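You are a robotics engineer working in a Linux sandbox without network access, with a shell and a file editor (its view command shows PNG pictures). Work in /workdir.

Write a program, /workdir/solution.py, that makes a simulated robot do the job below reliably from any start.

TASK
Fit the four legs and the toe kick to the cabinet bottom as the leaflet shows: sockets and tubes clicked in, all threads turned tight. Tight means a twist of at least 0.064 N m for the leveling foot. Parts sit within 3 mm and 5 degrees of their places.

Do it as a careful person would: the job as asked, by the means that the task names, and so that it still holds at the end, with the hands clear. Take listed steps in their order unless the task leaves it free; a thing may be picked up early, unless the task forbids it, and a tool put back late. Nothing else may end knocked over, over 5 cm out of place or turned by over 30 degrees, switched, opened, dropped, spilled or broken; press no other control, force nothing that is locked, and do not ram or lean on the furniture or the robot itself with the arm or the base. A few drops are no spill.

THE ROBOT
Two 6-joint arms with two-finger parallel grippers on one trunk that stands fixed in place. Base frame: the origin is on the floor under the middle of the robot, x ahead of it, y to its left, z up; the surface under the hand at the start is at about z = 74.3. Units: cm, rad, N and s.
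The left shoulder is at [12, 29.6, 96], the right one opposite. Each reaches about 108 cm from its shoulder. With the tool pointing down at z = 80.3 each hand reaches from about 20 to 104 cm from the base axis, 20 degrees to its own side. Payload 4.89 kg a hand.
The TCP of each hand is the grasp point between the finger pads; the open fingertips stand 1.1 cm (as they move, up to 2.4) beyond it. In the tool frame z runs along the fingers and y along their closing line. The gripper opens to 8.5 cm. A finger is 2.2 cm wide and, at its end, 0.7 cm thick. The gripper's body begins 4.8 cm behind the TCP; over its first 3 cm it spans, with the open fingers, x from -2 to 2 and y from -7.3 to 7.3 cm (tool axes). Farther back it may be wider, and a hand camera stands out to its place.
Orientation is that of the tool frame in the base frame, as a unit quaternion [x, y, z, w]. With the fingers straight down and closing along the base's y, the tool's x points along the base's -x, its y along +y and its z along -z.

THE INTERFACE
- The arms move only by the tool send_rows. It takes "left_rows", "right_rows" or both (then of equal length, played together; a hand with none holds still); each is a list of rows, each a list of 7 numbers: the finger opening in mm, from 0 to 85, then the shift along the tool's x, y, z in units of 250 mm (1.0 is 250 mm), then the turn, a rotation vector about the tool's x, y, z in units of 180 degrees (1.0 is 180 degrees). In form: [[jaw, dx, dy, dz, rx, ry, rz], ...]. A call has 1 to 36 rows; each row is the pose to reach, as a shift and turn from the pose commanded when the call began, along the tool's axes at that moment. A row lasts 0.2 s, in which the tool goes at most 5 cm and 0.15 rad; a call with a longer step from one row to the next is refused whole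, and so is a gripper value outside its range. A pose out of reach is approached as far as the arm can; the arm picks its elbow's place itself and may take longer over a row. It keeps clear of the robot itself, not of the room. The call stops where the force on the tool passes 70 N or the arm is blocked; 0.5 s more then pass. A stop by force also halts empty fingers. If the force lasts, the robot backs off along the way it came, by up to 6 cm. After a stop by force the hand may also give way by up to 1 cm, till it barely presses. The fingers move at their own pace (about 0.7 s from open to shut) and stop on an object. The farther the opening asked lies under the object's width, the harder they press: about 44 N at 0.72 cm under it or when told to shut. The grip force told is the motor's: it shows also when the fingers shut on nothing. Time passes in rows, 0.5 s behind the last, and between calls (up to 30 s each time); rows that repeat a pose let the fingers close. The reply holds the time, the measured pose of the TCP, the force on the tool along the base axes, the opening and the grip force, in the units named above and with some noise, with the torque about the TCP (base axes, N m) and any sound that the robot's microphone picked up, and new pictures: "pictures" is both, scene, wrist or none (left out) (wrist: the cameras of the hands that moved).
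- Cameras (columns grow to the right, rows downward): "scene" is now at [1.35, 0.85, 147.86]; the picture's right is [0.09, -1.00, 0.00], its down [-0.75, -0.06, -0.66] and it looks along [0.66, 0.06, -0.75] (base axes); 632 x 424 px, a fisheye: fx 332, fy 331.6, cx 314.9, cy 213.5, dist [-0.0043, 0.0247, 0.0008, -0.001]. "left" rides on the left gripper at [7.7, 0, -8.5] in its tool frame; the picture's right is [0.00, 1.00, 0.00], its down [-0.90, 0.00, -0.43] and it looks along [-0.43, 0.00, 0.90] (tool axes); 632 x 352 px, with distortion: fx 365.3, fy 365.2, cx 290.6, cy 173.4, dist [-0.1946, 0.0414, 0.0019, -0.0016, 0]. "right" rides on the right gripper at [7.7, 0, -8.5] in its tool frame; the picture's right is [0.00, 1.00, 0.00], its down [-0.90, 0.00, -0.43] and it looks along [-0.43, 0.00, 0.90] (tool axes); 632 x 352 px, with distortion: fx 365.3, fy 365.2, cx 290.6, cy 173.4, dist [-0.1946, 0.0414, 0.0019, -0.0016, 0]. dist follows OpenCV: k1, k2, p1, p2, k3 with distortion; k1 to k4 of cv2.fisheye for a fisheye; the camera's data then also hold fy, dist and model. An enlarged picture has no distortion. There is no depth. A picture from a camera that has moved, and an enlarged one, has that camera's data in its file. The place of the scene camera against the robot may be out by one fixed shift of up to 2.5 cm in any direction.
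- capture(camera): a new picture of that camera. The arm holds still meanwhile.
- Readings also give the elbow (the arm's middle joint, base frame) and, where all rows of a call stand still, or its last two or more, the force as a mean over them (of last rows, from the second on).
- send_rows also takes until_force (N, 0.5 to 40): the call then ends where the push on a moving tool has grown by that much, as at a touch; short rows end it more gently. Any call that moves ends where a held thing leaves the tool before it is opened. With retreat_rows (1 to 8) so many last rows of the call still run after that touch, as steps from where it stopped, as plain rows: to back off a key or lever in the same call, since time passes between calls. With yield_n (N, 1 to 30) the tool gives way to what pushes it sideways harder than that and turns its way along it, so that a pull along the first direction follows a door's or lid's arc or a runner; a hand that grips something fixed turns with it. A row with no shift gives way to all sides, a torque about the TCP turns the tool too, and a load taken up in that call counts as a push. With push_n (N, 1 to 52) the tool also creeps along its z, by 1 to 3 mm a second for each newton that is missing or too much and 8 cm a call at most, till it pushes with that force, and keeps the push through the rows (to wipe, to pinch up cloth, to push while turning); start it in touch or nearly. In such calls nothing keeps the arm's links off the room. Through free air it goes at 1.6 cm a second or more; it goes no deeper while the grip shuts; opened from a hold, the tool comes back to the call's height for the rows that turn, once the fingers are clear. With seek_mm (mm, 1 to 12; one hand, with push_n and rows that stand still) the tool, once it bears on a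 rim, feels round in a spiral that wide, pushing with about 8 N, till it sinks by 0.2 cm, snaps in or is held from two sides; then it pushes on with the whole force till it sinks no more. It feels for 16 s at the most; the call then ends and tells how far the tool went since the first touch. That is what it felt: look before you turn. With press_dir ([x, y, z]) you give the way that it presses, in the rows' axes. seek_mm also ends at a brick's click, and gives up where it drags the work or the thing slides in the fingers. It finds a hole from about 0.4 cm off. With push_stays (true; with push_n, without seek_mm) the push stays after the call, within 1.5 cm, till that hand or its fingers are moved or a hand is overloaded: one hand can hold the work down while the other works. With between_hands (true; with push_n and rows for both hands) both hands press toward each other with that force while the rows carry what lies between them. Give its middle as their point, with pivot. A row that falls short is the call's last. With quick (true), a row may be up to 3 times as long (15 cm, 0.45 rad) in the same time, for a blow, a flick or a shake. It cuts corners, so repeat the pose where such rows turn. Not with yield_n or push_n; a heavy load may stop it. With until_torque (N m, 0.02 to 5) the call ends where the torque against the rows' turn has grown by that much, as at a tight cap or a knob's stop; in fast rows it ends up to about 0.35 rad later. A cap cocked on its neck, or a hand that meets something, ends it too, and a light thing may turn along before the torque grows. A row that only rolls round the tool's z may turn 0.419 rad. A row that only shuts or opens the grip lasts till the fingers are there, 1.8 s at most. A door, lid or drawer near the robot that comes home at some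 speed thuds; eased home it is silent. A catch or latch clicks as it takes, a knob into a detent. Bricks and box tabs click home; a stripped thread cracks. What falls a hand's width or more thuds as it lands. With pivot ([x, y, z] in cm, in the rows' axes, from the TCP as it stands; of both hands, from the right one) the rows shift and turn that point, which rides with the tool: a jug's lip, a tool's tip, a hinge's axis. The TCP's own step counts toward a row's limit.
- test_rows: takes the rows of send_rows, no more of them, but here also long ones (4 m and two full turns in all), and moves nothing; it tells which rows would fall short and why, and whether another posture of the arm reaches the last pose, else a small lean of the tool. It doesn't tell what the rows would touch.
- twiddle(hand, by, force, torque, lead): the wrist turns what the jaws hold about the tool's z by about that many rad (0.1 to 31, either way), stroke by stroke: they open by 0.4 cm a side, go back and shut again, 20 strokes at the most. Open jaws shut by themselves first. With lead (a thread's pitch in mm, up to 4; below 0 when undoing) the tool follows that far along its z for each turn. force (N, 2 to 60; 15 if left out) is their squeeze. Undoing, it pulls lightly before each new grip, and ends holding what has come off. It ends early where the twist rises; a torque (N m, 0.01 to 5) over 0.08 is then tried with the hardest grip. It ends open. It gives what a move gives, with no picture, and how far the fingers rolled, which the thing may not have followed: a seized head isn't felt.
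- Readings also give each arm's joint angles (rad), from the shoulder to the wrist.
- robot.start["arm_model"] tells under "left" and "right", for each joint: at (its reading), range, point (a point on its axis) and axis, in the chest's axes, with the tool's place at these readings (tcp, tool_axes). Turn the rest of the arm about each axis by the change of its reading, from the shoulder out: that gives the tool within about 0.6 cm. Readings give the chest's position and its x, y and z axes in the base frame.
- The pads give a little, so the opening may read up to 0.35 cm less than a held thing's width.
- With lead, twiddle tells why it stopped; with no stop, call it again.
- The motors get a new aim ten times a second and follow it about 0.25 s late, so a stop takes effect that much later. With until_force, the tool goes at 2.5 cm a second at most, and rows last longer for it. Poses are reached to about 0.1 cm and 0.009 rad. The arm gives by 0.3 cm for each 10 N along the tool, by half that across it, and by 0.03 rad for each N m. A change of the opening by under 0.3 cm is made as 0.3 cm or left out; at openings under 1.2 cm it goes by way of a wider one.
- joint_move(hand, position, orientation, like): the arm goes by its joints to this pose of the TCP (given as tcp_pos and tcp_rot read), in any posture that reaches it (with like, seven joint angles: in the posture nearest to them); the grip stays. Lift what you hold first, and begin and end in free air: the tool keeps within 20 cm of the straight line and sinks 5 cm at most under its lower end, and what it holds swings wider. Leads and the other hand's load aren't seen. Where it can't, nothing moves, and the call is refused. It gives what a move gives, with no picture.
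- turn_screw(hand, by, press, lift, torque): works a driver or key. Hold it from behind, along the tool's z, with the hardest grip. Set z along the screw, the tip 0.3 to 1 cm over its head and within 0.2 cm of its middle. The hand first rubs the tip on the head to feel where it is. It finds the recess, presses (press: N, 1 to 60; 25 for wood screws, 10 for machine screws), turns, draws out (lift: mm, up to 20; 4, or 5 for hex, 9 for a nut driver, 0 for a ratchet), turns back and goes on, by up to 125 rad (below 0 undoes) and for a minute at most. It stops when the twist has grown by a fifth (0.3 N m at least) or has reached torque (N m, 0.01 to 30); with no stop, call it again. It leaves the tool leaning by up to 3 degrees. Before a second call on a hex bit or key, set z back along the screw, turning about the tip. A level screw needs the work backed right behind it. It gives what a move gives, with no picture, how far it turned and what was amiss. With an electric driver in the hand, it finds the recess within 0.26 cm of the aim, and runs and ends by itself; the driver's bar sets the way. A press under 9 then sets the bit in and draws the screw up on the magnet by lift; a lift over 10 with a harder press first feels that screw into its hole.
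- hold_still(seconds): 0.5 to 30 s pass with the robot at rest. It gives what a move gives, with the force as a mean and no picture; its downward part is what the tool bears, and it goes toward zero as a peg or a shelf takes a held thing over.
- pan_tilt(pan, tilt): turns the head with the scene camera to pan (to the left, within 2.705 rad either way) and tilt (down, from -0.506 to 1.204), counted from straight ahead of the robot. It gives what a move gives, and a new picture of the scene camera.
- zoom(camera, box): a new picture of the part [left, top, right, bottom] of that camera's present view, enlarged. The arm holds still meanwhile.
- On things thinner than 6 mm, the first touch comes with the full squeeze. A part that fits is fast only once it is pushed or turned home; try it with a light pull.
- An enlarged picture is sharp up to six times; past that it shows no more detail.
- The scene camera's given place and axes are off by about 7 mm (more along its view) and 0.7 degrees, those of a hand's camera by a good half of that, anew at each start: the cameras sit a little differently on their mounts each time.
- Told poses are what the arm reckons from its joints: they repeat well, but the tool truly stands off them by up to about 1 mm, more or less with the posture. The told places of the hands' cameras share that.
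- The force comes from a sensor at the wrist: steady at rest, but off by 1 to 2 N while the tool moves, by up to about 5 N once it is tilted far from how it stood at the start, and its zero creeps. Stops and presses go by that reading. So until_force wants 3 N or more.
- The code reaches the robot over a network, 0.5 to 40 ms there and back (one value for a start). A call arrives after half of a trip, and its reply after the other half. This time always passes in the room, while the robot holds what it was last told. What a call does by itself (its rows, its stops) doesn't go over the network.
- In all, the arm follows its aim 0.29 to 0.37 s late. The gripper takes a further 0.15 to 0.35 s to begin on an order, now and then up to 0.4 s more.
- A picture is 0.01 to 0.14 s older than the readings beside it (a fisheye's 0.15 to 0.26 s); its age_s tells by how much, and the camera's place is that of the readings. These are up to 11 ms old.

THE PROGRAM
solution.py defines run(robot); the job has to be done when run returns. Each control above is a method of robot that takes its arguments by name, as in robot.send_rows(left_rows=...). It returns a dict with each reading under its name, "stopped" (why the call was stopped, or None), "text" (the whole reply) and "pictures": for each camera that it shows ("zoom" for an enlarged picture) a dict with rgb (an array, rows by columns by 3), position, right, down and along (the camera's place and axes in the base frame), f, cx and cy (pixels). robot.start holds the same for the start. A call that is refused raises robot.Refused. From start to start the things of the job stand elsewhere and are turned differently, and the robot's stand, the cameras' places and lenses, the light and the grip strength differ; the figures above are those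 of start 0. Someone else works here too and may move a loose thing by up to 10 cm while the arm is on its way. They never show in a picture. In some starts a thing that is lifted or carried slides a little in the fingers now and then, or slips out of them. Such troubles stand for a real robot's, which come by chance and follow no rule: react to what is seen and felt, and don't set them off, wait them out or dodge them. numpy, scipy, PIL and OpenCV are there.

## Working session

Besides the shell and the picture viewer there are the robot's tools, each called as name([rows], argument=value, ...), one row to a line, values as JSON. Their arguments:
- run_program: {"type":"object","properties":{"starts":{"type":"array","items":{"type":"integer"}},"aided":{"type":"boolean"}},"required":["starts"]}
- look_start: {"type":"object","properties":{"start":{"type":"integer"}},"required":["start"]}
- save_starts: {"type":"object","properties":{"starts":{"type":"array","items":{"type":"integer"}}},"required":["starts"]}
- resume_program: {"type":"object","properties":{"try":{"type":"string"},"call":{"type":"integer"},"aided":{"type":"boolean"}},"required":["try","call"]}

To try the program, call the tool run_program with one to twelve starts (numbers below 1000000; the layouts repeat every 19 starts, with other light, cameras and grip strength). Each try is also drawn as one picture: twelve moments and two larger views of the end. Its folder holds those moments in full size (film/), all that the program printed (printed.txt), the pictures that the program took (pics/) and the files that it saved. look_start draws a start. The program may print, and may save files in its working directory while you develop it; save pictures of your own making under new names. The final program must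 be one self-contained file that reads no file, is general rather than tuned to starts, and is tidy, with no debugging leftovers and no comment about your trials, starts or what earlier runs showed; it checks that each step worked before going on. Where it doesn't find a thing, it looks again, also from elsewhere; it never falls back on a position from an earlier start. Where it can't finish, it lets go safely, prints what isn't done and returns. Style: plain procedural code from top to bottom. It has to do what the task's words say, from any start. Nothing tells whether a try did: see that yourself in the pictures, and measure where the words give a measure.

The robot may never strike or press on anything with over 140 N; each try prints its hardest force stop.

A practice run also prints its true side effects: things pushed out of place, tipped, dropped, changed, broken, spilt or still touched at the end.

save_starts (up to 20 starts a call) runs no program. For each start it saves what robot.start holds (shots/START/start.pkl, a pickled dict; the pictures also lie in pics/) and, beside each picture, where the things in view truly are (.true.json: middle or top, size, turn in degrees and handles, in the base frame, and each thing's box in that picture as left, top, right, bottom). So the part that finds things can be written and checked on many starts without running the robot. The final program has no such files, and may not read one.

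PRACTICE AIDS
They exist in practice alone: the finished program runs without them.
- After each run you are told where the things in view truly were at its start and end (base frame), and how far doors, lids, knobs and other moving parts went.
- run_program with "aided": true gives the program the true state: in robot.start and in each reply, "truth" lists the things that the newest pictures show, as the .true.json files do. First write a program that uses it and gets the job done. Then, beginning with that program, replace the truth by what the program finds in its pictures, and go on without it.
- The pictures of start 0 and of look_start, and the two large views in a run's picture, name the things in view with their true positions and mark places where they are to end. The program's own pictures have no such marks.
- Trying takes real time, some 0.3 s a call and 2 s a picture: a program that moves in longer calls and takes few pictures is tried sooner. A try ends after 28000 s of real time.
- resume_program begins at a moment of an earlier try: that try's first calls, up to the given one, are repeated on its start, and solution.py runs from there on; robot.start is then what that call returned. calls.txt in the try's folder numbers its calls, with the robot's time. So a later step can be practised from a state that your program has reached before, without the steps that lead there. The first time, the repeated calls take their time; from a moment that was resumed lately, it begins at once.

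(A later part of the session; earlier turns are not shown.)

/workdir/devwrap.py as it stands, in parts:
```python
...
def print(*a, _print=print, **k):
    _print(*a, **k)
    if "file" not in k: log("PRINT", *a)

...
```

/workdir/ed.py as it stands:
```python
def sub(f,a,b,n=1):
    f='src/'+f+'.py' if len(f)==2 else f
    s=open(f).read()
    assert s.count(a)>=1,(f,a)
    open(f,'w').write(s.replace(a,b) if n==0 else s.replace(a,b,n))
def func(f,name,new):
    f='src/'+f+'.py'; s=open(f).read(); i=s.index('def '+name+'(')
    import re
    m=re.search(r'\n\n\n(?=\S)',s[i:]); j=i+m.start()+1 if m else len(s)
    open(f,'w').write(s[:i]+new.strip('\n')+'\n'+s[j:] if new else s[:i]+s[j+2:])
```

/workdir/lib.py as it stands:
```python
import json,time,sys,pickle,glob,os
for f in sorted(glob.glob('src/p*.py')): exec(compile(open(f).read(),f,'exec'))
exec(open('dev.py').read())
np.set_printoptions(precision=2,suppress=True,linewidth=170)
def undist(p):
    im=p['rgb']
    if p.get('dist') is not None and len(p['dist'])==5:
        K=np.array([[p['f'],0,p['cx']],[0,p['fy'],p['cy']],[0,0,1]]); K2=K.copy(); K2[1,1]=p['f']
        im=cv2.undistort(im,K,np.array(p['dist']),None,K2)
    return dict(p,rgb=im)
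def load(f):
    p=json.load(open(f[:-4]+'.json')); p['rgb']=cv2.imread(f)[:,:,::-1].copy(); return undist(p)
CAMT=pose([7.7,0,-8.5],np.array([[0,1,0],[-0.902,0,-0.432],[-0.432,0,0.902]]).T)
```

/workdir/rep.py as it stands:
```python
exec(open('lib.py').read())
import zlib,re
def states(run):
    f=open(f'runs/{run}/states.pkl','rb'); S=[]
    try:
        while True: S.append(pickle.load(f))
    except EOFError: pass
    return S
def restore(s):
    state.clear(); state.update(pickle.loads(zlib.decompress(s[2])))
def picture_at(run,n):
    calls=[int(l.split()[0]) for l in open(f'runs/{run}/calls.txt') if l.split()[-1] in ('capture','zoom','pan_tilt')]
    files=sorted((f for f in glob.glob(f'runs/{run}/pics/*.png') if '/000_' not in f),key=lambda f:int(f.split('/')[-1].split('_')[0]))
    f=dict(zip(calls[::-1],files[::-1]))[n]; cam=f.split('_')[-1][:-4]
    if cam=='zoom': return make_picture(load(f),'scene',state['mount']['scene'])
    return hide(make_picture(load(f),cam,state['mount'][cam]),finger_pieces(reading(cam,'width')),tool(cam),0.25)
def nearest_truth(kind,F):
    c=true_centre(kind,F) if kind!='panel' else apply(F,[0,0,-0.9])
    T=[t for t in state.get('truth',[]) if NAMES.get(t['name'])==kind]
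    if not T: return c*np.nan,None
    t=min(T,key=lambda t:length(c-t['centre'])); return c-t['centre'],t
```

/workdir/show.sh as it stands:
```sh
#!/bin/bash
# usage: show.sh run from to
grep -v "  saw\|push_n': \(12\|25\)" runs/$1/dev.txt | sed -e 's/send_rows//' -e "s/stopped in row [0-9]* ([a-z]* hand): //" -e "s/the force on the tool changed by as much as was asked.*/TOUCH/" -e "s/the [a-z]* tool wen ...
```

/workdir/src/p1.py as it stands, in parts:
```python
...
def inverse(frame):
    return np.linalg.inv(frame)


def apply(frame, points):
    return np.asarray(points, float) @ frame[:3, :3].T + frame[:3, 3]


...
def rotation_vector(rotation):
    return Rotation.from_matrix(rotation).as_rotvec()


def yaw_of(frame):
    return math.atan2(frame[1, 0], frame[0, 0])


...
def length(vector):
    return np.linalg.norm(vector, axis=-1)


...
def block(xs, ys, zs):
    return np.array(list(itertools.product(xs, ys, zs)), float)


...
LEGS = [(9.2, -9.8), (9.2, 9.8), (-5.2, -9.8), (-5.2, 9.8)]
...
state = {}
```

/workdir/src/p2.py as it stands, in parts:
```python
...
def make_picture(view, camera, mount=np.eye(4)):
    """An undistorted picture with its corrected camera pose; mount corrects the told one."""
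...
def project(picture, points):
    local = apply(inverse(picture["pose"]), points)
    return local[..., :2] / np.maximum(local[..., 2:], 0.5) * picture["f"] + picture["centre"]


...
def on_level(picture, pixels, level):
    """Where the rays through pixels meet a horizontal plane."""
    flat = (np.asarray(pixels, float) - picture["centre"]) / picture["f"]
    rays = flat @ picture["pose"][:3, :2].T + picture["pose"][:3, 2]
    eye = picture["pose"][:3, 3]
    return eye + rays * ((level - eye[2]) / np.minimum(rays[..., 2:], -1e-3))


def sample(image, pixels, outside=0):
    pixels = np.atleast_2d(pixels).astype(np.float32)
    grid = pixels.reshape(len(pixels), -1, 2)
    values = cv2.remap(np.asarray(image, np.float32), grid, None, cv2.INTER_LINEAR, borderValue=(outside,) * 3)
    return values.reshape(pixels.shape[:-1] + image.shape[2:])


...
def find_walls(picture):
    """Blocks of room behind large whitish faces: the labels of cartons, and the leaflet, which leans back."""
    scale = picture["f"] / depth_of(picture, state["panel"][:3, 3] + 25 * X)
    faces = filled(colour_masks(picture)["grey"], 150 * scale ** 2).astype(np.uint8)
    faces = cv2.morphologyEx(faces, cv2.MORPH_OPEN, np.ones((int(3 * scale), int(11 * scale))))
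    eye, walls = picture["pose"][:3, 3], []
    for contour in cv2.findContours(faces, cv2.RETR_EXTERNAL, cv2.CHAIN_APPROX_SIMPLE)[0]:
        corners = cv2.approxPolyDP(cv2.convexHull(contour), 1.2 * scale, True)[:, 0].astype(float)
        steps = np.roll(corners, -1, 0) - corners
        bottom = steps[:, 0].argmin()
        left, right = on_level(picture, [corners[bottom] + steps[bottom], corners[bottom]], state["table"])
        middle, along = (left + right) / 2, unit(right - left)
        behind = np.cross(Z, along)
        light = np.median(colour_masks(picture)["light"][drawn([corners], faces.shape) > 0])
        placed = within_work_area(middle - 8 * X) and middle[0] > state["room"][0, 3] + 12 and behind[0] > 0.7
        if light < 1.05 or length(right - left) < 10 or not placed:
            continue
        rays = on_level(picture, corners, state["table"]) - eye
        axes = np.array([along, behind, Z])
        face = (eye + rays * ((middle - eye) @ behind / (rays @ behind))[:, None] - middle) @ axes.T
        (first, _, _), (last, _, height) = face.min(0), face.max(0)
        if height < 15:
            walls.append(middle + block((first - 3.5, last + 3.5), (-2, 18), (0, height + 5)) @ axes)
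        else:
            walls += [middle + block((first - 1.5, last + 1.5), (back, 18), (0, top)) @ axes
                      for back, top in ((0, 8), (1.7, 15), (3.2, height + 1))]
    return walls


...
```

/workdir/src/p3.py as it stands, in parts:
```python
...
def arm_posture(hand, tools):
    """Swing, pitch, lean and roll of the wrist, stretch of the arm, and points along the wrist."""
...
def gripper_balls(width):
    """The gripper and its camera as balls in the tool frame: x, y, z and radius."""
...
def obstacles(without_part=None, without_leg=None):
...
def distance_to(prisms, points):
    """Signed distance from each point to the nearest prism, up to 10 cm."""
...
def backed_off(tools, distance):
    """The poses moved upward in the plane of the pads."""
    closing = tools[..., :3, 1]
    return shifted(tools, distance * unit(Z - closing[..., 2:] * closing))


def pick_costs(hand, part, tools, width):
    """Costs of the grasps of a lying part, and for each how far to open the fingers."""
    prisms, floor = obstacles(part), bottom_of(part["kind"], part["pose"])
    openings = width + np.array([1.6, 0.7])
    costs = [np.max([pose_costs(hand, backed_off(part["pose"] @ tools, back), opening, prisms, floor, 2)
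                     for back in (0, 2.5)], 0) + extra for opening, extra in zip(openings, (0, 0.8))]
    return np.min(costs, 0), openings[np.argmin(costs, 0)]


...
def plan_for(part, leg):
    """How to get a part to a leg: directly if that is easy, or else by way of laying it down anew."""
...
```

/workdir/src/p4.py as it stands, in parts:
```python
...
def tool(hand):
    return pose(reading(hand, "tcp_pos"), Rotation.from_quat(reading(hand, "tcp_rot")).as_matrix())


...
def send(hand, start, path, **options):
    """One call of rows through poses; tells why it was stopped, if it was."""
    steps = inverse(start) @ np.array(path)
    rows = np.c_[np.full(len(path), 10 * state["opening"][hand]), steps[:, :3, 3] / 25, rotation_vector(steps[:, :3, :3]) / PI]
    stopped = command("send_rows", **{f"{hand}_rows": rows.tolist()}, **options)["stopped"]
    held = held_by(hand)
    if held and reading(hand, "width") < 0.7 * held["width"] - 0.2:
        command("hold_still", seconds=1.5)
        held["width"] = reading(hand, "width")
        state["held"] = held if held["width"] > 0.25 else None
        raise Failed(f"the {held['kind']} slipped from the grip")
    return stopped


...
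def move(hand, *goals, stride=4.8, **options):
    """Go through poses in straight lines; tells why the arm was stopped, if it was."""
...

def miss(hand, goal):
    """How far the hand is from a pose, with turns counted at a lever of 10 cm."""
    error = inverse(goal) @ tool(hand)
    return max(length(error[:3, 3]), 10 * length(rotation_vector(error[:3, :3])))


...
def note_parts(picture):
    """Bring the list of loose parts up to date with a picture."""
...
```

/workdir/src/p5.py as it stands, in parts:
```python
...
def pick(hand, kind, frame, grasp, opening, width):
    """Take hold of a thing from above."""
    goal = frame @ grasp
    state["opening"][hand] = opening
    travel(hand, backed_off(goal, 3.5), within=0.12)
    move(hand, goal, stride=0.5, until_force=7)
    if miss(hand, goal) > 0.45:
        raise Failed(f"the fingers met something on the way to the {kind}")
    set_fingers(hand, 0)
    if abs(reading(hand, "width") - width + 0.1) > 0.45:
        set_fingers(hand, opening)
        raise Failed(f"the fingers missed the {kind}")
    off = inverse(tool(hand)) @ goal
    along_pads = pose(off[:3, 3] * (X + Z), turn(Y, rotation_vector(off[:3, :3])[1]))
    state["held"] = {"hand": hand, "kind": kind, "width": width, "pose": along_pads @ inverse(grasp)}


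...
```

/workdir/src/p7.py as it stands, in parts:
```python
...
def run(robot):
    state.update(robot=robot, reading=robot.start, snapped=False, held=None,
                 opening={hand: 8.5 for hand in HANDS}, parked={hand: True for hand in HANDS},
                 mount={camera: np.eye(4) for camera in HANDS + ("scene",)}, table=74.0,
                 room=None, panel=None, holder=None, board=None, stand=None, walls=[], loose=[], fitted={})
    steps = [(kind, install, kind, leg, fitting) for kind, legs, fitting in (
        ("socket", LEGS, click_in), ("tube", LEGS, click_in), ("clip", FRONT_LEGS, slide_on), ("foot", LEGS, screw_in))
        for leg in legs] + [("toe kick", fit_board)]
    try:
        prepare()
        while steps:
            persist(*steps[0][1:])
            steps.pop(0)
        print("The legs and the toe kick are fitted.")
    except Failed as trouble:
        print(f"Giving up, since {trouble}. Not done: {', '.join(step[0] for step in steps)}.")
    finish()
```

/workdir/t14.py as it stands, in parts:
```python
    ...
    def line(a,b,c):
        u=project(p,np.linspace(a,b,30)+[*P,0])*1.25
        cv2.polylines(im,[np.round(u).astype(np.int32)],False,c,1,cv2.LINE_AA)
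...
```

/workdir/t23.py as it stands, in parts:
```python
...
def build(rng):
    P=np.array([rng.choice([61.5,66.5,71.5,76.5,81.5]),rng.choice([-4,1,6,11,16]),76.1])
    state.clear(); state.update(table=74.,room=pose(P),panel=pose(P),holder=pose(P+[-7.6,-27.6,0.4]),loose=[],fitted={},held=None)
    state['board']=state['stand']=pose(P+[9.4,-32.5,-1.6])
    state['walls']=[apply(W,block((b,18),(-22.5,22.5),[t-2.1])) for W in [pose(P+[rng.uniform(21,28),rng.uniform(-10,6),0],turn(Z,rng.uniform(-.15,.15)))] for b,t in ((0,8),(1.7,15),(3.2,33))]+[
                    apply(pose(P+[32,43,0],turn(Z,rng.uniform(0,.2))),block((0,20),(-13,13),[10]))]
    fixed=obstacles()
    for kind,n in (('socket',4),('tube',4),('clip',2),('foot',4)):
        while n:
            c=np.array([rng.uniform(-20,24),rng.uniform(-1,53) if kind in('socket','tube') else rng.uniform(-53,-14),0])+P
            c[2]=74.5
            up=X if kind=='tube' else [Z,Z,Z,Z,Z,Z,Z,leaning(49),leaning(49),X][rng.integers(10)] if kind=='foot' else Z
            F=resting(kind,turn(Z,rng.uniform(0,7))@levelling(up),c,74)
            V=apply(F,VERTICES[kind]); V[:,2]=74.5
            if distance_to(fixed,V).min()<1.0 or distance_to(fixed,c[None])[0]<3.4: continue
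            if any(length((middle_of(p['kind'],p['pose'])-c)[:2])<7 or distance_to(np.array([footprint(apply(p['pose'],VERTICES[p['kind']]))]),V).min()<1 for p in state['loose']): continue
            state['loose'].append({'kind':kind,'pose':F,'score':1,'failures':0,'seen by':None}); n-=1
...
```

run_program(starts=[4,10,12,13,6,0], aided=true)

```text
start 4: the program ran to its end; ended at 1216 s after 376 calls; force stops 0; side effects: none; picture: runs/019_start4/film.png
truly, at the start (base frame, cm): toe kick clip middle [79.7, -18.9, 75.2], turned 47.0 degrees; toe kick clip middle [78.9, -30.8, 75.2], turned 145.0 degrees; toe kick board middle [86.4, -16.5, 79.5], turned -90.0 degrees; leg socket middle [85.5, 44.4, 75.8], turned 4.0 degrees; leg tube middle [82.9, 37.9, 75.7], turned 1.0 degrees; leveling foot middle [78.9, -7.8, 76.5], turned 87.0 degrees; leg socket middle [71.3, 67.7, 75.8], turned -169.0 degrees; leg tube middle [70.3, 59.5, 75.7], turned 11.0 degrees; leveling foot middle [58.4, -21.9, 75.7], turned 18.0 degrees; leg socket middle [98.0, 51.7, 75.8], turned 170.0 degrees; leg tube middle [94.9, 40.2, 75.7], turned -29.0 degrees; leveling foot middle [70.0, -23.8, 75.7], turned -177.0 degrees; leg socket middle [76.8, 47.5, 75.8], turned -82.0 degrees; leg tube middle [66.1, 46.1, 75.7], turned 31.0 degrees; leveling foot middle [68.4, -37.5, 75.7], turned -67.0 degrees; cabinet bottom panel middle [76.5, 16.0, 75.2], turned -90.0 degrees
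truly, at the end (base frame, cm): toe kick clip middle [71.6, 26.4, 79.9], turned -95.0 degrees; toe kick clip middle [69.8, 6.9, 79.9], turned -95.0 degrees; toe kick board middle [67.4, 17.0, 81.1], turned -95.0 degrees; leg socket middle [86.9, 25.0, 77.0], turned -6.0 degrees; leg tube middle [72.5, 26.3, 81.2], turned -166.0 degrees; leveling foot middle [72.5, 26.3, 85.3], turned -33.0 degrees; leg socket middle [85.0, 5.5, 77.0], turned 175.0 degrees; leg tube middle [70.7, 6.8, 81.2], turned 160.0 degrees; leveling foot middle [86.9, 25.0, 85.3], turned -129.0 degrees; leg socket middle [70.7, 6.8, 77.0], turned 175.0 degrees; leg tube middle [86.9, 25.0, 81.2], turned 164.0 degrees; leveling foot middle [85.0, 5.5, 85.3], turned 21.0 degrees; leg socket middle [72.5, 26.3, 77.0], turned -95.0 degrees; leg tube middle [85.0, 5.5, 81.2], turned 157.0 degrees; leveling foot middle [70.7, 6.8, 85.3], turned 154.0 degrees
Trouble: the socket slipped from the grip
The legs and the toe kick are fitted.
END calls 376 time 1215.9 cpu 50 fitted 14

start 10: the program ran to its end; ended at 1272 s after 400 calls; force stops 0; side effects: none; picture: runs/019_start10/film.png
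truly, at the start (base frame, cm): toe kick clip middle [78.8, -48.2, 75.2], turned 89.0 degrees; toe kick board middle [91.4, -36.5, 79.5], turned -90.0 degrees; leg socket middle [72.0, 21.9, 75.8], turned 11.0 degrees; leg tube middle [79.8, 23.5, 75.7], turned 77.0 degrees; leveling foot middle [69.8, -42.8, 75.7], turned 88.0 degrees; leg socket middle [75.3, 39.8, 75.8], turned 172.0 degrees; leg tube middle [84.2, 39.9, 75.7], turned -72.0 degrees; leveling foot middle [103.6, -28.4, 75.7], turned 159.0 degrees; leg socket middle [63.5, 8.2, 75.8], turned 88.0 degrees; leg tube middle [81.1, 14.2, 75.7], turned -13.0 degrees; leveling foot middle [85.2, -25.1, 75.7], turned 19.0 degrees; leg socket middle [93.6, 17.4, 75.8], turned -55.0 degrees; leg tube middle [100.7, 21.4, 75.7], turned 70.0 degrees; leveling foot middle [72.7, -56.2, 75.7], turned 54.0 degrees; cabinet bottom panel middle [81.5, -4.0, 75.2], turned -90.0 degrees
truly, at the end (base frame, cm): toe kick clip middle [75.0, 6.2, 79.9], turned -89.0 degrees; toe kick clip middle [75.1, -13.3, 79.9], turned -89.0 degrees; toe kick board middle [71.7, -3.6, 81.1], turned -90.0 degrees; leg socket middle [90.2, 6.4, 77.0], turned 0.0 degrees; leg tube middle [90.4, -13.2, 81.2], turned 151.0 degrees; leveling foot middle [90.4, -13.2, 85.3], turned -54.0 degrees; leg socket middle [76.0, -13.3, 77.0], turned 91.0 degrees; leg tube middle [75.8, 6.3, 81.2], turned -141.0 degrees; leveling foot middle [75.8, 6.3, 85.3], turned -58.0 degrees; leg socket middle [90.4, -13.2, 77.0], turned 91.0 degrees; leg tube middle [90.2, 6.4, 81.2], turned -158.0 degrees; leveling foot middle [90.2, 6.4, 85.3], turned -124.0 degrees; leg socket middle [75.8, 6.3, 77.0], turned -89.0 degrees; leg tube middle [76.0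, -13.3, 81.2], turned 131.0 degrees; leveling foot middle [76.0, -13.3, 85.3], turned -94.0 degrees
The legs and the toe kick are fitted.
END calls 400 time 1272.1 cpu 78 fitted 14

start 12: the program ran to its end; ended at 1168 s after 351 calls; force stops 0; side effects: none; picture: runs/019_start12/film.png
truly, at the start (base frame, cm): toe kick clip middle [75.6, -41.2, 75.2], turned 96.0 degrees; toe kick clip middle [97.7, -21.8, 75.2], turned -155.0 degrees; toe kick board middle [91.4, -31.5, 79.5], turned -90.0 degrees; leg socket middle [79.8, 48.8, 75.8], turned -58.0 degrees; leg tube middle [85.3, 25.5, 75.7], turned -32.0 degrees; leveling foot middle [61.5, -13.3, 75.7], turned -126.0 degrees; leg socket middle [65.9, 29.2, 75.8], turned 21.0 degrees; leg tube middle [75.7, 34.5, 75.7], turned -21.0 degrees; leveling foot middle [64.7, -28.9, 75.7], turned -32.0 degrees; leg socket middle [75.0, 22.8, 75.8], turned 92.0 degrees; leg tube middle [100.9, 16.3, 75.7], turned 112.0 degrees; leveling foot middle [81.9, -21.4, 75.7], turned -84.0 degrees; leg socket middle [98.5, 34.3, 75.8], turned 168.0 degrees; leg tube middle [87.2, 37.7, 75.7], turned 53.0 degrees; leveling foot middle [82.2, -51.8, 75.7], turned 175.0 degrees; cabinet bottom panel middle [81.5, 1.0, 75.2], turned -90.0 degrees
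truly, at the end (base frame, cm): toe kick clip middle [74.9, -8.4, 79.9], turned -91.0 degrees; toe kick clip middle [75.3, 11.2, 79.9], turned -91.0 degrees; toe kick board middle [71.8, 1.4, 81.1], turned -91.0 degrees; leg socket middle [90.6, 10.9, 77.0], turned -91.0 degrees; leg tube middle [90.6, 10.9, 81.2], turned 161.0 degrees; leveling foot middle [90.6, 10.9, 85.3], turned 80.0 degrees; leg socket middle [76.2, 11.2, 77.0], turned -1.0 degrees; leg tube middle [75.8, -8.4, 81.2], turned 152.0 degrees; leveling foot middle [75.8, -8.4, 85.3], turned 179.0 degrees; leg socket middle [90.2, -8.7, 77.0], turned 89.0 degrees; leg tube middle [76.2, 11.2, 81.2], turned 137.0 degrees; leveling foot middle [76.2, 11.2, 85.3], turned 78.0 degrees; leg socket middle [75.8, -8.4, 77.0], turned 179.0 degrees; leg tube middle [90.2, -8.7, 81.2], turned 161.0 degrees; leveling foot middle [90.2, -8.7, 85.3], turned 32.0 degrees
The legs and the toe kick are fitted.
END calls 351 time 1167.7 cpu 34 fitted 14

start 13: the program ran to its end; ended at 446 s after 211 calls; force stops 0; side effects: none; picture: runs/019_start13/film.png
truly, at the start (base frame, cm): toe kick clip middle [51.1, -35.2, 75.2], turned 176.0 degrees; toe kick clip middle [77.8, -9.1, 75.2], turned -157.0 degrees; toe kick board middle [71.4, -16.5, 79.5], turned -90.0 degrees; leg socket middle [52.2, 47.2, 75.8], turned 165.0 degrees; leg tube middle [80.0, 39.7, 75.7], turned 62.0 degrees; leveling foot middle [62.7, -31.6, 75.7], turned 21.0 degrees; leg socket middle [48.5, 37.3, 75.8], turned -93.0 degrees; leg tube middle [46.1, 60.8, 75.7], turned -96.0 degrees; leveling foot middle [65.7, -18.8, 75.7], turned -67.0 degrees; leg socket middle [56.6, 58.7, 75.8], turned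 91.0 degrees; leg tube middle [85.7, 52.9, 75.7], turned -119.0 degrees; leveling foot middle [60.6, -2.5, 75.7], turned -13.0 degrees; leg socket middle [66.4, 69.4, 75.8], turned 100.0 degrees; leg tube middle [71.3, 49.8, 75.7], turned 85.0 degrees; leveling foot middle [49.2, -23.4, 75.7], turned -53.0 degrees; cabinet bottom panel middle [61.5, 16.0, 75.2], turned -90.0 degrees
truly, at the end (base frame, cm): toe kick clip middle [51.1, -35.2, 75.2], turned 176.0 degrees; toe kick board middle [71.4, -16.5, 79.5], turned -90.0 degrees; leg socket middle [70.5, 6.1, 77.0], turned 90.0 degrees; leg tube middle [70.6, 25.7, 81.2], turned 175.0 degrees; leveling foot middle [62.7, -31.6, 75.7], turned 21.0 degrees; leg socket middle [56.1, 6.2, 77.0], turned -90.0 degrees; leg tube middle [56.1, 6.2, 81.2], turned 154.0 degrees; leveling foot middle [65.7, -18.8, 75.7], turned -67.0 degrees; leg socket middle [70.6, 25.7, 77.0], turned 90.0 degrees; leg tube middle [85.7, 52.9, 75.7], turned -119.0 degrees; leveling foot middle [60.6, -2.5, 75.7], turned -13.0 degrees; leg socket middle [56.2, 25.8, 77.0], turned 89.0 degrees; leg tube middle [70.5, 6.1, 81.2], turned 158.0 degrees; leveling foot middle [49.2, -23.4, 75.7], turned -53.0 degrees
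Trouble: the fingers met something on the way to the tube
Trouble: the fingers met something on the way to the tube
Trouble: the fingers met something on the way to the tube
Trouble: the fingers met something on the way to the tube
Trouble: the fingers met something on the way to the tube
Trouble: the fingers met something on the way to the tube
Giving up, since a step failed six times. Not done: tube, clip, clip, foot, foot, foot, foot, toe kick.
END calls 211 time 446.2 cpu 42 fitted 7

start 6: the program ran to its end; ended at 1047 s after 312 calls; force stops 0; side effects: none; picture: runs/019_start6/film.png
truly, at the start (base frame, cm): toe kick clip middle [69.8, -39.9, 75.2], turned -42.0 degrees; toe kick board middle [86.4, -31.5, 79.5], turned -90.0 degrees; leg socket middle [76.8, 49.5, 75.8], turned 151.0 degrees; leg tube middle [85.7, 40.3, 75.7], turned -66.0 degrees; leveling foot middle [60.0, -23.1, 75.7], turned 100.0 degrees; leg socket middle [108.6, 25.2, 75.8], turned -156.0 degrees; leg tube middle [95.7, 24.7, 75.7], turned 34.0 degrees; leveling foot middle [78.6, -21.2, 75.7], turned 27.0 degrees; leg socket middle [68.2, 22.2, 75.8], turned -166.0 degrees; leg tube middle [84.1, 29.4, 75.7], turned 56.0 degrees; leveling foot middle [93.4, -22.1, 75.7], turned 121.0 degrees; leg socket middle [74.4, 35.8, 75.8], turned 49.0 degrees; leg tube middle [63.0, 41.3, 75.7], turned 75.0 degrees; leveling foot middle [78.9, -32.4, 75.7], turned -168.0 degrees; cabinet bottom panel middle [76.5, 1.0, 75.2], turned -90.0 degrees
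truly, at the end (base frame, cm): toe kick clip middle [69.8, -8.6, 79.9], turned -92.0 degrees; toe kick clip middle [70.5, 11.0, 79.9], turned -92.0 degrees; toe kick board middle [66.8, 1.4, 81.1], turned -92.0 degrees; leg socket middle [70.7, -8.6, 77.0], turned 88.0 degrees; leg tube middle [71.5, 11.0, 81.2], turned 171.0 degrees; leveling foot middle [85.8, 10.5, 85.3], turned -61.0 degrees; leg socket middle [71.5, 11.0, 77.0], turned 177.0 degrees; leg tube middle [85.8, 10.5, 81.2], turned 154.0 degrees; leveling foot middle [71.5, 11.0, 85.3], turned -115.0 degrees; leg socket middle [85.1, -9.1, 77.0], turned 178.0 degrees; leg tube middle [70.7, -8.6, 81.2], turned 142.0 degrees; leveling foot middle [70.7, -8.6, 85.3], turned -108.0 degrees; leg socket middle [85.8, 10.5, 77.0], turned -2.0 degrees; leg tube middle [85.1, -9.1, 81.2], turned 160.0 degrees; leveling foot middle [85.1, -9.1, 85.3], turned 36.0 degrees
The legs and the toe kick are fitted.
END calls 312 time 1047.1 cpu 25 fitted 14

start 0: the program ran to its end; ended at 1136 s after 339 calls; force stops 0; side effects: none; picture: runs/019_start0/film.png
truly, at the start (base frame, cm): toe kick clip middle [56.7, -41.0, 75.2], turned 98.0 degrees; toe kick clip middle [93.8, -28.0, 75.2], turned -83.0 degrees; toe kick board middle [81.4, -31.5, 79.5], turned -90.0 degrees; leg socket middle [53.0, 26.5, 75.8], turned 173.0 degrees; leg tube middle [87.4, 52.4, 75.7], turned 60.0 degrees; leveling foot middle [52.0, -19.3, 75.7], turned -60.0 degrees; leg socket middle [63.6, 42.7, 75.8], turned 107.0 degrees; leg tube middle [62.2, 25.8, 75.7], turned 54.0 degrees; leveling foot middle [68.9, -47.4, 75.7], turned -60.0 degrees; leg socket middle [72.1, 27.9, 75.8], turned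 -110.0 degrees; leg tube middle [84.8, 29.0, 75.7], turned 165.0 degrees; leveling foot middle [67.6, -22.4, 76.7], turned -90.0 degrees; leg socket middle [74.6, 42.2, 75.8], turned -69.0 degrees; leg tube middle [89.1, 38.1, 75.7], turned 80.0 degrees; leveling foot middle [72.9, -31.9, 75.7], turned -35.0 degrees; cabinet bottom panel middle [71.5, 1.0, 75.2], turned -90.0 degrees
truly, at the end (base frame, cm): toe kick clip middle [64.8, -8.7, 79.9], turned -93.0 degrees; toe kick clip middle [65.8, 10.9, 79.9], turned -93.0 degrees; toe kick board middle [62.1, 1.3, 81.1], turned -93.0 degrees; leg socket middle [80.0, -9.5, 77.0], turned 177.0 degrees; leg tube middle [65.6, -8.8, 81.2], turned 155.0 degrees; leveling foot middle [80.0, -9.5, 85.3], turned 129.0 degrees; leg socket middle [65.6, -8.8, 77.0], turned 87.0 degrees; leg tube middle [81.1, 10.0, 81.2], turned 158.0 degrees; leveling foot middle [65.6, -8.8, 85.3], turned 156.0 degrees; leg socket middle [66.7, 10.8, 77.0], turned -93.0 degrees; leg tube middle [66.7, 10.8, 81.2], turned -159.0 degrees; leveling foot middle [66.7, 10.8, 85.3], turned 121.0 degrees; leg socket middle [81.1, 10.0, 77.0], turned -93.0 degrees; leg tube middle [80.0, -9.5, 81.2], turned 150.0 degrees; leveling foot middle [81.1, 10.0, 85.3], turned -169.0 degrees
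The legs and the toe kick are fitted.
END calls 339 time 1136.4 cpu 45 fitted 14
```

```bash
cd /workdir && grep prepared runs/019_start13/dev.txt; ./show.sh 019_start13 150 185; cat tmp/pl_c.txt | grep -c .; grep : tmp/pl_c.txt; ls runs/019_start13/film
```

```text
[36 t64] prepared: table 74.04 holder True board True walls [([94.0, 59.0], 85), ([88.0, 12.0], 82), ([90.0, 11.0], 89), ([91.0, 11.0], 109)]
[150 t300] held tube share 0.96 moved [ 0. -0.07 0.08] [-0.1 0. -4. ] [56.67 11.98 87.84] err[0.07 0.08 0.04] tilt52/51 yaw143.6/150.0
[150 t300] panel share 0.83 moved [0.02 0.07 0. ] -0.0003 [61.54 16.06 75.25] err[0.04 0.06 0.05] tilt0/0 yaw-0.0/-90.0
[153 t306] l {'until_force': 7} [55.45 6.66 83.3 ] F [-0.9, -0.6, 0.4] T [0.08, -0.01, -0.02] w 3.4 ["TOUCH
[154 t313] l {'push_n': 10, 'seek_mm': 4} [55.17 6.64 81.97] F [-3.5, -0.7, 1.6] T [0.07, 0.23, -0.11] w 3.4 ['went: [-0.26, -0.01, 0.01]', 'SANK']
[154 t313] entered: off goal [-0.31 0.02 0.15]
[157 t317] let go at [-5.43 -9.84 0.83]
[159 t320] ======== install tube (-5.2, 9.8) cpu 17
[159 t320] plan ('tube', (-5.2, 9.8)) left 2.1 [85.84 52.92 75.74] None grasp tilt 1.05
[162 t326] plan ('tube', (-5.2, 9.8)) left 2.0 [85.68 53.03 75.73] left grasp tilt 1.05
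[164 t331] l {'until_force': 7} [86.12 53.56 80.11] F [-2.5, -0.8, 0.6] T [-0.03, -0.15, -0.13] w 5.0 ["TOUCH
[164 t331] PRINT Trouble: the fingers met something on the way to the tube
[165 t333] l {'until_force': 15} [86.08 53.58 84.12] F [0.3, -0.1, -0.7] T [-0.04, 0.1, -0.1] w 5.0 []
[169 t338] survey [61.44 15.95 75.25] tilt0 cfffft
[169 t338] ======== install tube (-5.2, 9.8) cpu 22
[169 t338] plan ('tube', (-5.2, 9.8)) left 2.0 [85.78 52.8 75.74] None grasp tilt 1.05
[171 t347] plan ('tube', (-5.2, 9.8)) left 2.0 [85.67 53.07 75.73] left grasp tilt 1.05
[173 t352] l {'until_force': 7} [86.04 53.67 80.06] F [-2.4, -0.8, 0.5] T [0.04, -0.06, -0.18] w 5.0 ["TOUCH
[173 t352] PRINT Trouble: the fingers met something on the way to the tube
[174 t354] l {'until_force': 15} [86.02 53.69 84.07] F [0.4, 0.4, -0.6] T [-0.11, 0.11, -0.08] w 5.0 []
[178 t359] survey [61.42 15.96 75.25] tilt0 cfffft
[178 t359] ======== install tube (-5.2, 9.8) cpu 27
[178 t359] plan ('tube', (-5.2, 9.8)) left 2.0 [85.8 52.84 75.74] None grasp tilt 1.05
[180 t369] plan ('tube', (-5.2, 9.8)) left 2.0 [85.67 53.03 75.73] left grasp tilt 1.05
[182 t374] l {'until_force': 7} [86.08 53.63 80.08] F [-2.4, 0.5, 0.4] T [-0.08, -0.13, -0.05] w 5.0 ["TOUCH
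[182 t374] PRINT Trouble: the fingers met something on the way to the tube
[183 t376] l {'until_force': 15} [86.05 53.6 84.03] F [0.1, 0.4, -0.1] T [-0.08, 0.04, -0.07] w 5.0 []
120
99 [81.5  6. ]  foot[ 15 -43]t90:19/w5.0 16s
124 [81.5 11. ]  clip[ 18 -18]t0:10/w0.8 28s
159 [81.5 16. ]  clip[ 23 -30]t0:11/w0.8 foot[ 21 -38]t90:19/w5.0 21s
183 [81.5 16. ]  clip[ 21 -17]t0:14/w5.9 34s
00_0s.png
01_23s.png
02_42s.png
03_76s.png
04_100s.png
05_129s.png
06_156s.png
07_197s.png
08_248s.png
09_313s.png
10_373s.png
11_446s.png
```

```bash
cd /workdir && cat > t20.py <<'E'
exec(open('rep.py').read())
run='019_start13'
S=states(run); s=[x for x in S if x[0]<=162][-1]; restore(s); 
p=picture_at(run,162); note_parts(p)
part=[p for p in state['loose'] if p['kind']=='tube'][0]
pl=plan_for(part,LEGS[3]); G=part['pose']@pl['grasp']; print(G, pl['opening'])
print(state['walls'][0][[0,2,4,6,7]])
for b in (0,2.5,3.5):
    T=backed_off(G,b); B=gripper_balls(5); C=apply(T,B[:,:3]); d=distance_to(obstacles(part),C)-B[:,3]; i=d.argsort()[:3]; print(b,d[i],B[i],C[i]); print(arm_posture('left',T)[2], arm_posture('left',T)[:2])
im=gam(p)
for w in state['walls'][:1]:
    for q in w: cv2.circle(im,tuple(project(p,q).astype(int)),4,(0,0,255),-1)
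fs=sorted(glob.glob(f'runs/{run}/pics/*zoom.png')); q=make_picture(load(fs[4]),'scene',state['mount']['scene']); im2=gam(q)
for w in state['walls'][:1]: cv2.polylines(im2,[cv2.convexHull(project(q,w).astype(np.int32))],True,(0,0,255))
f=cv2.imread(f'runs/{run}/film/10_373s.png'); print(f.shape)
f=cv2.resize(f,(632,int(632*f.shape[0]/f.shape[1])))
left=np.vstack([im,f]); h=max(len(left),632)
cv2.imwrite('tmp/a.png',np.hstack([np.pad(i,((0,h-len(i)),(0,0),(0,0))) for i in (left,im2)]))
E
python3 t20.py
```

```text
[[-0.43 -0.87 -0.25 85.99]
 [-0.75  0.49 -0.43 53.59]
 [ 0.5  -0.   -0.87 76.66]
 [ 0.    0.    0.    1.  ]] 5.0
[[ 91.49  71.5   74.04]
 [110.94  76.16  74.04]
 [ 97.26  47.36  74.04]
 [116.72  52.01  74.04]
 [116.72  52.01  85.48]]
0 [1.14 1.62 1.66] [[  0.    -6.33  -7.8    1.1 ]
 [  0.     0.   -11.5    4.1 ]
 [ -4.3    0.   -11.2    1.5 ]] [[93.41 53.84 83.42]
 [88.82 58.57 86.63]
 [90.59 61.68 84.23]]
[[ 91.94  64.07  97.64]
 [ 87.76  62.28  99.72]
 [ 83.58  60.5  101.8 ]
 [ 80.83  66.94 101.8 ]
 [ 78.48  72.46 101.8 ]] (array([ 0.4 , -0.43, -0.31,  0.58]), np.float64(78.83215424317503))
2.5 [1.19 1.9  2.13] [[  0.    -6.33  -7.8    1.1 ]
 [ -4.3    0.   -11.2    1.5 ]
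 [  0.    -5.82  -6.18   1.03]] [[93.41 53.84 85.92]
 [90.59 61.68 86.73]
 [92.57 53.39 84.52]]
[[ 91.94  64.07 100.14]
 [ 87.76  62.28 102.22]
 [ 83.58  60.5  104.3 ]
 [ 80.83  66.94 104.3 ]
 [ 78.48  72.46 104.3 ]] (array([ 0.4 , -0.43, -0.31,  0.58]), np.float64(79.05542473685243))
3.5 [1.57 2.13 2.34] [[ 0.   -6.33 -7.8   1.1 ]
 [ 0.   -5.82 -6.18  1.03]
 [-4.3   0.   -9.4   1.5 ]] [[93.41 53.84 86.92]
 [92.57 53.39 85.52]
 [90.14 60.9  86.17]]
[[ 91.94  64.07 101.14]
 [ 87.76  62.28 103.22]
 [ 83.58  60.5  105.3 ]
 [ 80.83  66.94 105.3 ]
 [ 78.48  72.46 105.3 ]] (array([ 0.4 , -0.43, -0.31,  0.58]), np.float64(79.16666492537058))
(400, 640, 3)
```

View /workdir/tmp/a.png

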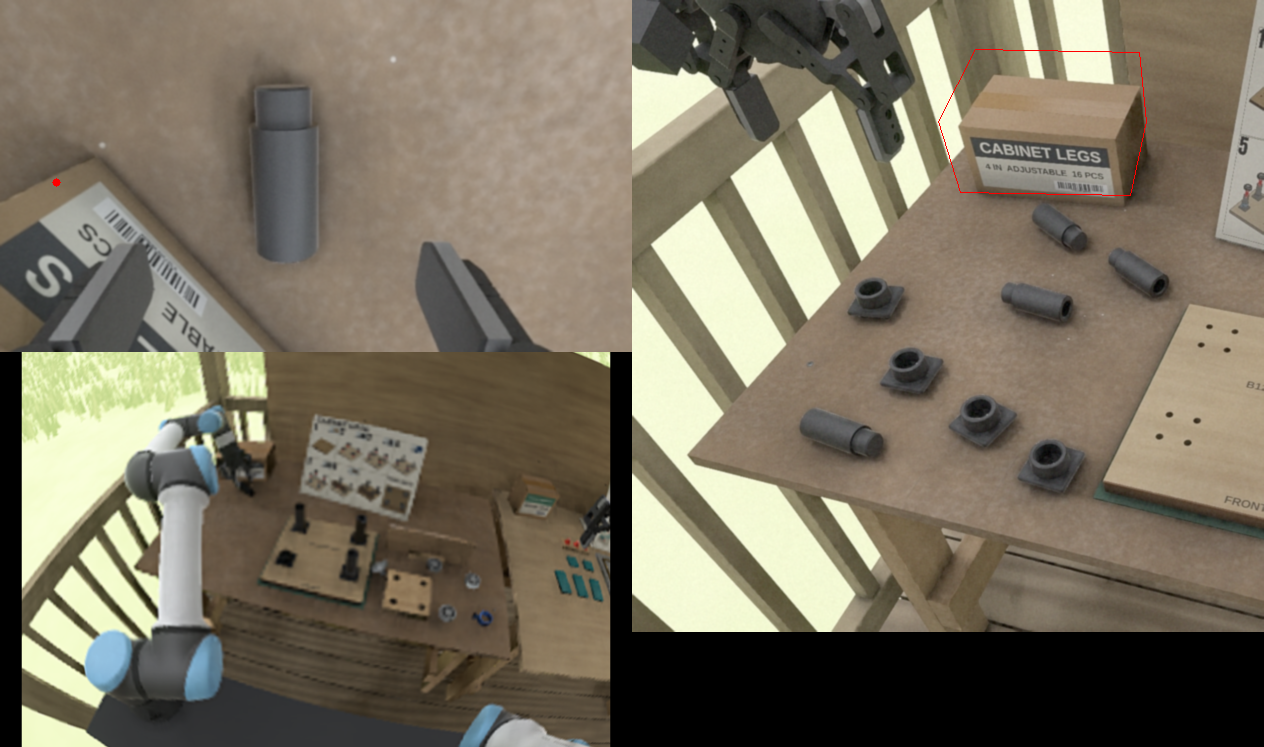

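```bash
cd /workdir && cat > t20.py <<'E'
exec(open('rep.py').read())
run='019_start13'
S=states(run); restore([s for s in S if s[1]=='install'][0]); P=state['panel'][:3,3]
fs=sorted(glob.glob(f'runs/{run}/pics/*zoom.png')); q=make_picture(load(fs[4]),'scene',state['mount']['scene'])
b=on_level(q,[(975-632,194),(1124-632,204),(1150-632,158)],74); print(b,b-P)
for h in (83,84,85,86,87): print(h,on_level(q,[(961-632,127),(1116-632,139),(1141-632,86)],h)[:,:2].ravel())
ims=[]
for run in ('019_start13','019_start4','019_start10','019_start0','019_start6','016_start3','016_start7','016_start17'):
    S=states(run); restore([s for s in S if s[1]=='install'][0]); P=state['panel'][:3,3]
    fs=sorted(glob.glob(f'runs/{run}/pics/*zoom.png')); q=make_picture(load(fs[4]),'scene',state['mount']['scene'])
    a,z=np.meshgrid(np.arange(60,26,-0.11),np.arange(16,-4,-0.11))
    im=(255*(sample(q['rgb'],project(q,np.stack([P[0]+32+0*a,P[1]+a,74+z],-1)))[:,:,::-1]/255)**0.6).astype(np.uint8).copy()
    for v in (0,5,10): cv2.line(im,(0,int((16-v)/.11)),(400,int((16-v)/.11)),(0,200,200),1)
    ims.append(im)
cv2.imwrite('tmp/a.png',np.vstack([np.hstack(ims[i:i+4]) for i in (0,4)]))
E
python3 t20.py
```

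```text
[[ 91.77  69.31  74.  ]
 [ 95.27  47.55  74.  ]
 [107.19  47.99  74.  ]] [[30.19 53.33 -2.14]
 [33.68 31.56 -2.14]
 [45.6  32.   -2.14]]
83 [ 94.6   70.47  97.51  48.45 111.75  50.16]
84 [ 93.18  69.41  96.04  47.73 110.06  49.41]
85 [ 91.75  68.35  94.58  47.01 108.38  48.67]
86 [ 90.33  67.3   93.11  46.29 106.69  47.92]
87 [ 88.91  66.24  91.64  45.57 105.01  47.18]
```

View /workdir/tmp/a.png

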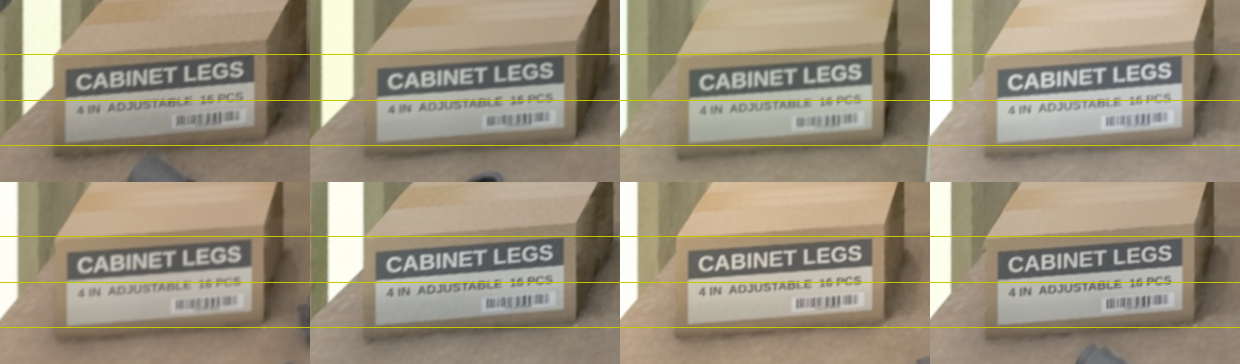

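```bash
cd /workdir && python3 - <<'E'
from ed import *
sub('p2','block((first - 3.5, last + 3.5), (-2, 18), (0, height + 5))','block((first - 4, last + 4), (-3.5, 18), (0, height + 5))')
sub('p3','''    return np.min(costs, 0), openings[np.argmin(costs, 0)]''','''    failures = sum(gap_between(part["pose"] @ tools, failed) < 4.5 for failed in state["failed grasps"])
    return np.min(costs, 0) + 4 * failures, openings[np.argmin(costs, 0)]''')
sub('p1','def yaw_of(frame):','''def gap_between(first, second):
    """How far poses are apart, with turns counted at a lever of 10 cm."""
    error = inverse(first) @ second
    return np.maximum(length(error[..., :3, 3]), 10 * length(rotation_vector(error[..., :3, :3])))


def yaw_of(frame):''')
func('p4','miss','''
def miss(hand, goal):
    return gap_between(goal, tool(hand))
''')
sub('p5','''    move(hand, goal, stride=0.5, until_force=7)
    if miss''','''    state["failed grasps"].append(goal)
    move(hand, goal, stride=0.5, until_force=7)
    if miss''')
sub('p5','''    off = inverse(tool(hand)) @ goal
''','''    state["failed grasps"].pop()
    off = inverse(tool(hand)) @ goal
''')
sub('p7','walls=[], loose=[], fitted={})','walls=[], loose=[], fitted={})\n    state["failed grasps"] = []')
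sub('t23.py',"state['board']=state['stand']","state['failed grasps']=[]; state['board']=state['stand']")
sub('t23.py',"block((0,20),(-13,13),[10])","block((-1.5,20),(-13.5,13.5),[10])")
E
grep "install\|panel share\|snap\|seek\|board$" runs/019_start4/dev.txt | sed -e 's/send_rows//' -e "s/, 'press_dir': ''//" -e 's/  */ /g' | cut -c1-150 | head -70
```

```text
[35 t63] ======== install socket (9.2, -9.8) cpu 11
[47 t97] ======== install socket (9.2, -9.8) cpu 20
[55 t123] panel share 1.00 moved [0.04 0.13 0. ] 0.0007 [76.55 16.05 75.24] err[0.05 0.05 0.04] tilt0/0 yaw-0.0/-90.0
[60 t134] l {'push_n': 38} [85.79 6.2 79.19] F [-9.6, 3.4, 37.1] T [0.22, 0.46, -0.01] w 3.92 ['heard: snap']
[65 t140] ======== install socket (9.2, 9.8) cpu 21
[72 t156] panel share 1.00 moved [-0.04 -0.01 0. ] -0.0009 [76.5 16.04 75.24] err[0. 0.04 0.04] tilt0/0 yaw-0.1/-90.0
[77 t165] l {'push_n': 10, 'seek_mm': 4} [85.74 25.94 79.38] F [-0.1, -0.9, 2.3] T [0.14, 0.04, 0.01] w 3.8 ['the left tool went since the first touch
[80 t168] panel share 0.91 moved [-0. -0. -0.] 0.0012 [76.5 16.03 75.24] err[0. 0.03 0.04] tilt0/0 yaw-0.0/-90.0
[85 t181] l {'push_n': 10, 'seek_mm': 4} [85.85 26.28 79.47] F [1.4, -1.0, 1.8] T [0.05, 0.05, -0.05] w 3.76 ['the left tool went since the first touc
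[88 t185] panel share 1.00 moved [-0.02 0.05 0. ] 0.0008 [76.48 16.08 75.24] err[-0.02 0.08 0.04] tilt0/0 yaw0.0/-90.0
[94 t198] l {'push_n': 51} [85.82 26.21 79.28] F [-16.6, 1.1, 51.5] T [0.86, 0.28, 0.15] w 3.76 ['heard: snap']
[99 t204] ======== install socket (-5.2, -9.8) cpu 23
[108 t224] panel share 0.87 moved [0.05 0.02 0. ] 0.0042 [76.53 16.1 75.24] err[0.03 0.1 0.04] tilt0/0 yaw0.3/-90.0
[115 t237] l {'push_n': 38} [71.01 6.12 79.43] F [-8.3, 5.9, 36.4] T [0.2, 0.07, 0.03] w 3.92 ['heard: snap']
[119 t242] ======== install socket (-5.2, 9.8) cpu 24
[126 t259] panel share 0.86 moved [ 0.03 -0.02 0. ] -0.0026 [76.57 16.08 75.24] err[0.07 0.08 0.04] tilt0/0 yaw0.1/-90.0
[131 t270] l {'push_n': 38} [71.35 25.84 79.19] F [-9.4, 1.7, 37.0] T [0.02, 0.44, -0.09] w 3.92 ['heard: snap']
[135 t275] ======== install tube (9.2, -9.8) cpu 26
[146 t310] panel share 0.81 moved [ 0. 0.01 -0. ] -0.0003 [76.57 16.09 75.24] err[0.07 0.09 0.04] tilt0/0 yaw0.1/-90.0
[149 t320] l {'push_n': 10, 'seek_mm': 4} [84.97 6.51 83.59] F [0.2, 0.4, 1.2] T [-0.08, 0.0, 0.01] w 3.4 ['the left tool went since the first touch: 
[152 t325] l {'push_n': 38} [84.94 6.51 83.4 ] F [-3.7, 2.2, 36.5] T [-0.09, 0.1, 0.01] w 3.4 ['heard: snap']
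[157 t331] ======== install tube (9.2, 9.8) cpu 27
[166 t356] panel share 0.82 moved [-0.02 0.05 -0. ] -0.0042 [76.55 16.13 75.24] err[0.05 0.13 0.04] tilt0/0 yaw-0.2/-90.0
[173 t371] l {'push_n': 38} [84.96 26.06 83.25] F [-3.8, -0.4, 38.1] T [-0.17, 0.09, -0.02] w 3.36 ['heard: snap']
[178 t377] ======== install tube (-5.2, -9.8) cpu 28
[187 t405] panel share 0.74 moved [ 0.08 -0.04 0. ] 0.0047 [76.62 16.09 75.25] err[0.12 0.09 0.05] tilt0/0 yaw0.1/-90.0
[192 t416] l {'push_n': 10, 'seek_mm': 4} [70.27 6.49 83.54] F [-0.2, 0.3, 2.8] T [-0.02, 0.08, 0.04] w 3.4 ['the left tool went since the first touch
[195 t422] l {'push_n': 38} [70.44 6.44 83.25] F [3.5, 0.5, 37.5] T [-0.13, -0.08, 0.01] w 3.4 ['heard: snap']
[199 t427] ======== install tube (-5.2, 9.8) cpu 29
[208 t452] panel share 0.82 moved [-0.07 0. 0.01] -0.0031 [76.55 16.09 75.26] err[0.05 0.09 0.06] tilt0/0 yaw-0.1/-90.0
[213 t464] l {'push_n': 38} [69.94 25.7 83.74] F [-4.2, 2.5, 36.1] T [0.05, -0.49, 0.16] w 3.36 ['heard: snap']
[217 t470] ======== install clip (-5.2, -9.8) cpu 30
[227 t495] panel share 0.83 moved [-0.01 -0.01 0. ] 0.0033 [76.55 16.08 75.26] err[0.05 0.08 0.06] tilt0/0 yaw0.1/-90.0
[231 t508] r {'push_n': 10, 'seek_mm': 4} [71.3 6.21 81.27] F [-0.9, 0.3, 1.3] T [0.03, -0.03, -0.01] w 4.16 ['the right tool went since the first tou
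[233 t510] ======== install clip (-5.2, 9.8) cpu 31
[244 t540] panel share 0.76 moved [-0.03 -0.07 -0. ] -0.0013 [76.51 16.02 75.25] err[0.01 0.02 0.05] tilt0/0 yaw0.1/-90.0
[251 t556] ======== install foot (9.2, -9.8) cpu 32
[259 t581] panel share 0.89 moved [ 0.09 0.03 -0. ] -0.0007 [76.6 16.05 75.25] err[0.1 0.05 0.05] tilt0/0 yaw0.0/-90.0
[271 t699] ======== install foot (9.2, 9.8) cpu 38
[280 t724] panel share 0.92 moved [-0.05 0.1 -0. ] -0.0230 [76.55 16.15 75.25] err[0.05 0.05 0.05] tilt0/0 yaw-1.3/-91.0
[292 t841] ======== install foot (-5.2, -9.8) cpu 43
[300 t865] panel share 0.73 moved [ 0.03 -0.03 0. ] -0.0029 [76.58 16.12 75.25] err[0.08 0.02 0.05] tilt0/0 yaw-1.5/-91.0
[315 t988] ======== install foot (-5.2, 9.8) cpu 45
[336 t1039] panel share 0.72 moved [0.42 0.11 0. ] -0.0625 [77. 16.23 75.25] err[0.1 0.03 0.05] tilt0/0 yaw-5.0/-95.0
[351 t1162] ======== board
[355 t1172] panel share 0.54 moved [-0.18 -0.1 0. ] -0.0072 [76.82 16.14 75.26] err[0.02 0.04 0.06] tilt0/0 yaw-5.5/-95.0
[357 t1175] panel share 0.62 moved [-0.04 0.01 -0. ] -0.0008 [76.78 16.14 75.25] err[-0.02 0.04 0.05] tilt0/0 yaw-5.5/-95.0
[376 t1216] panel share 0.63 moved [-0.04 -0.13 -0. ] -0.0010 [76.74 16.01 75.25] tilt0
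```

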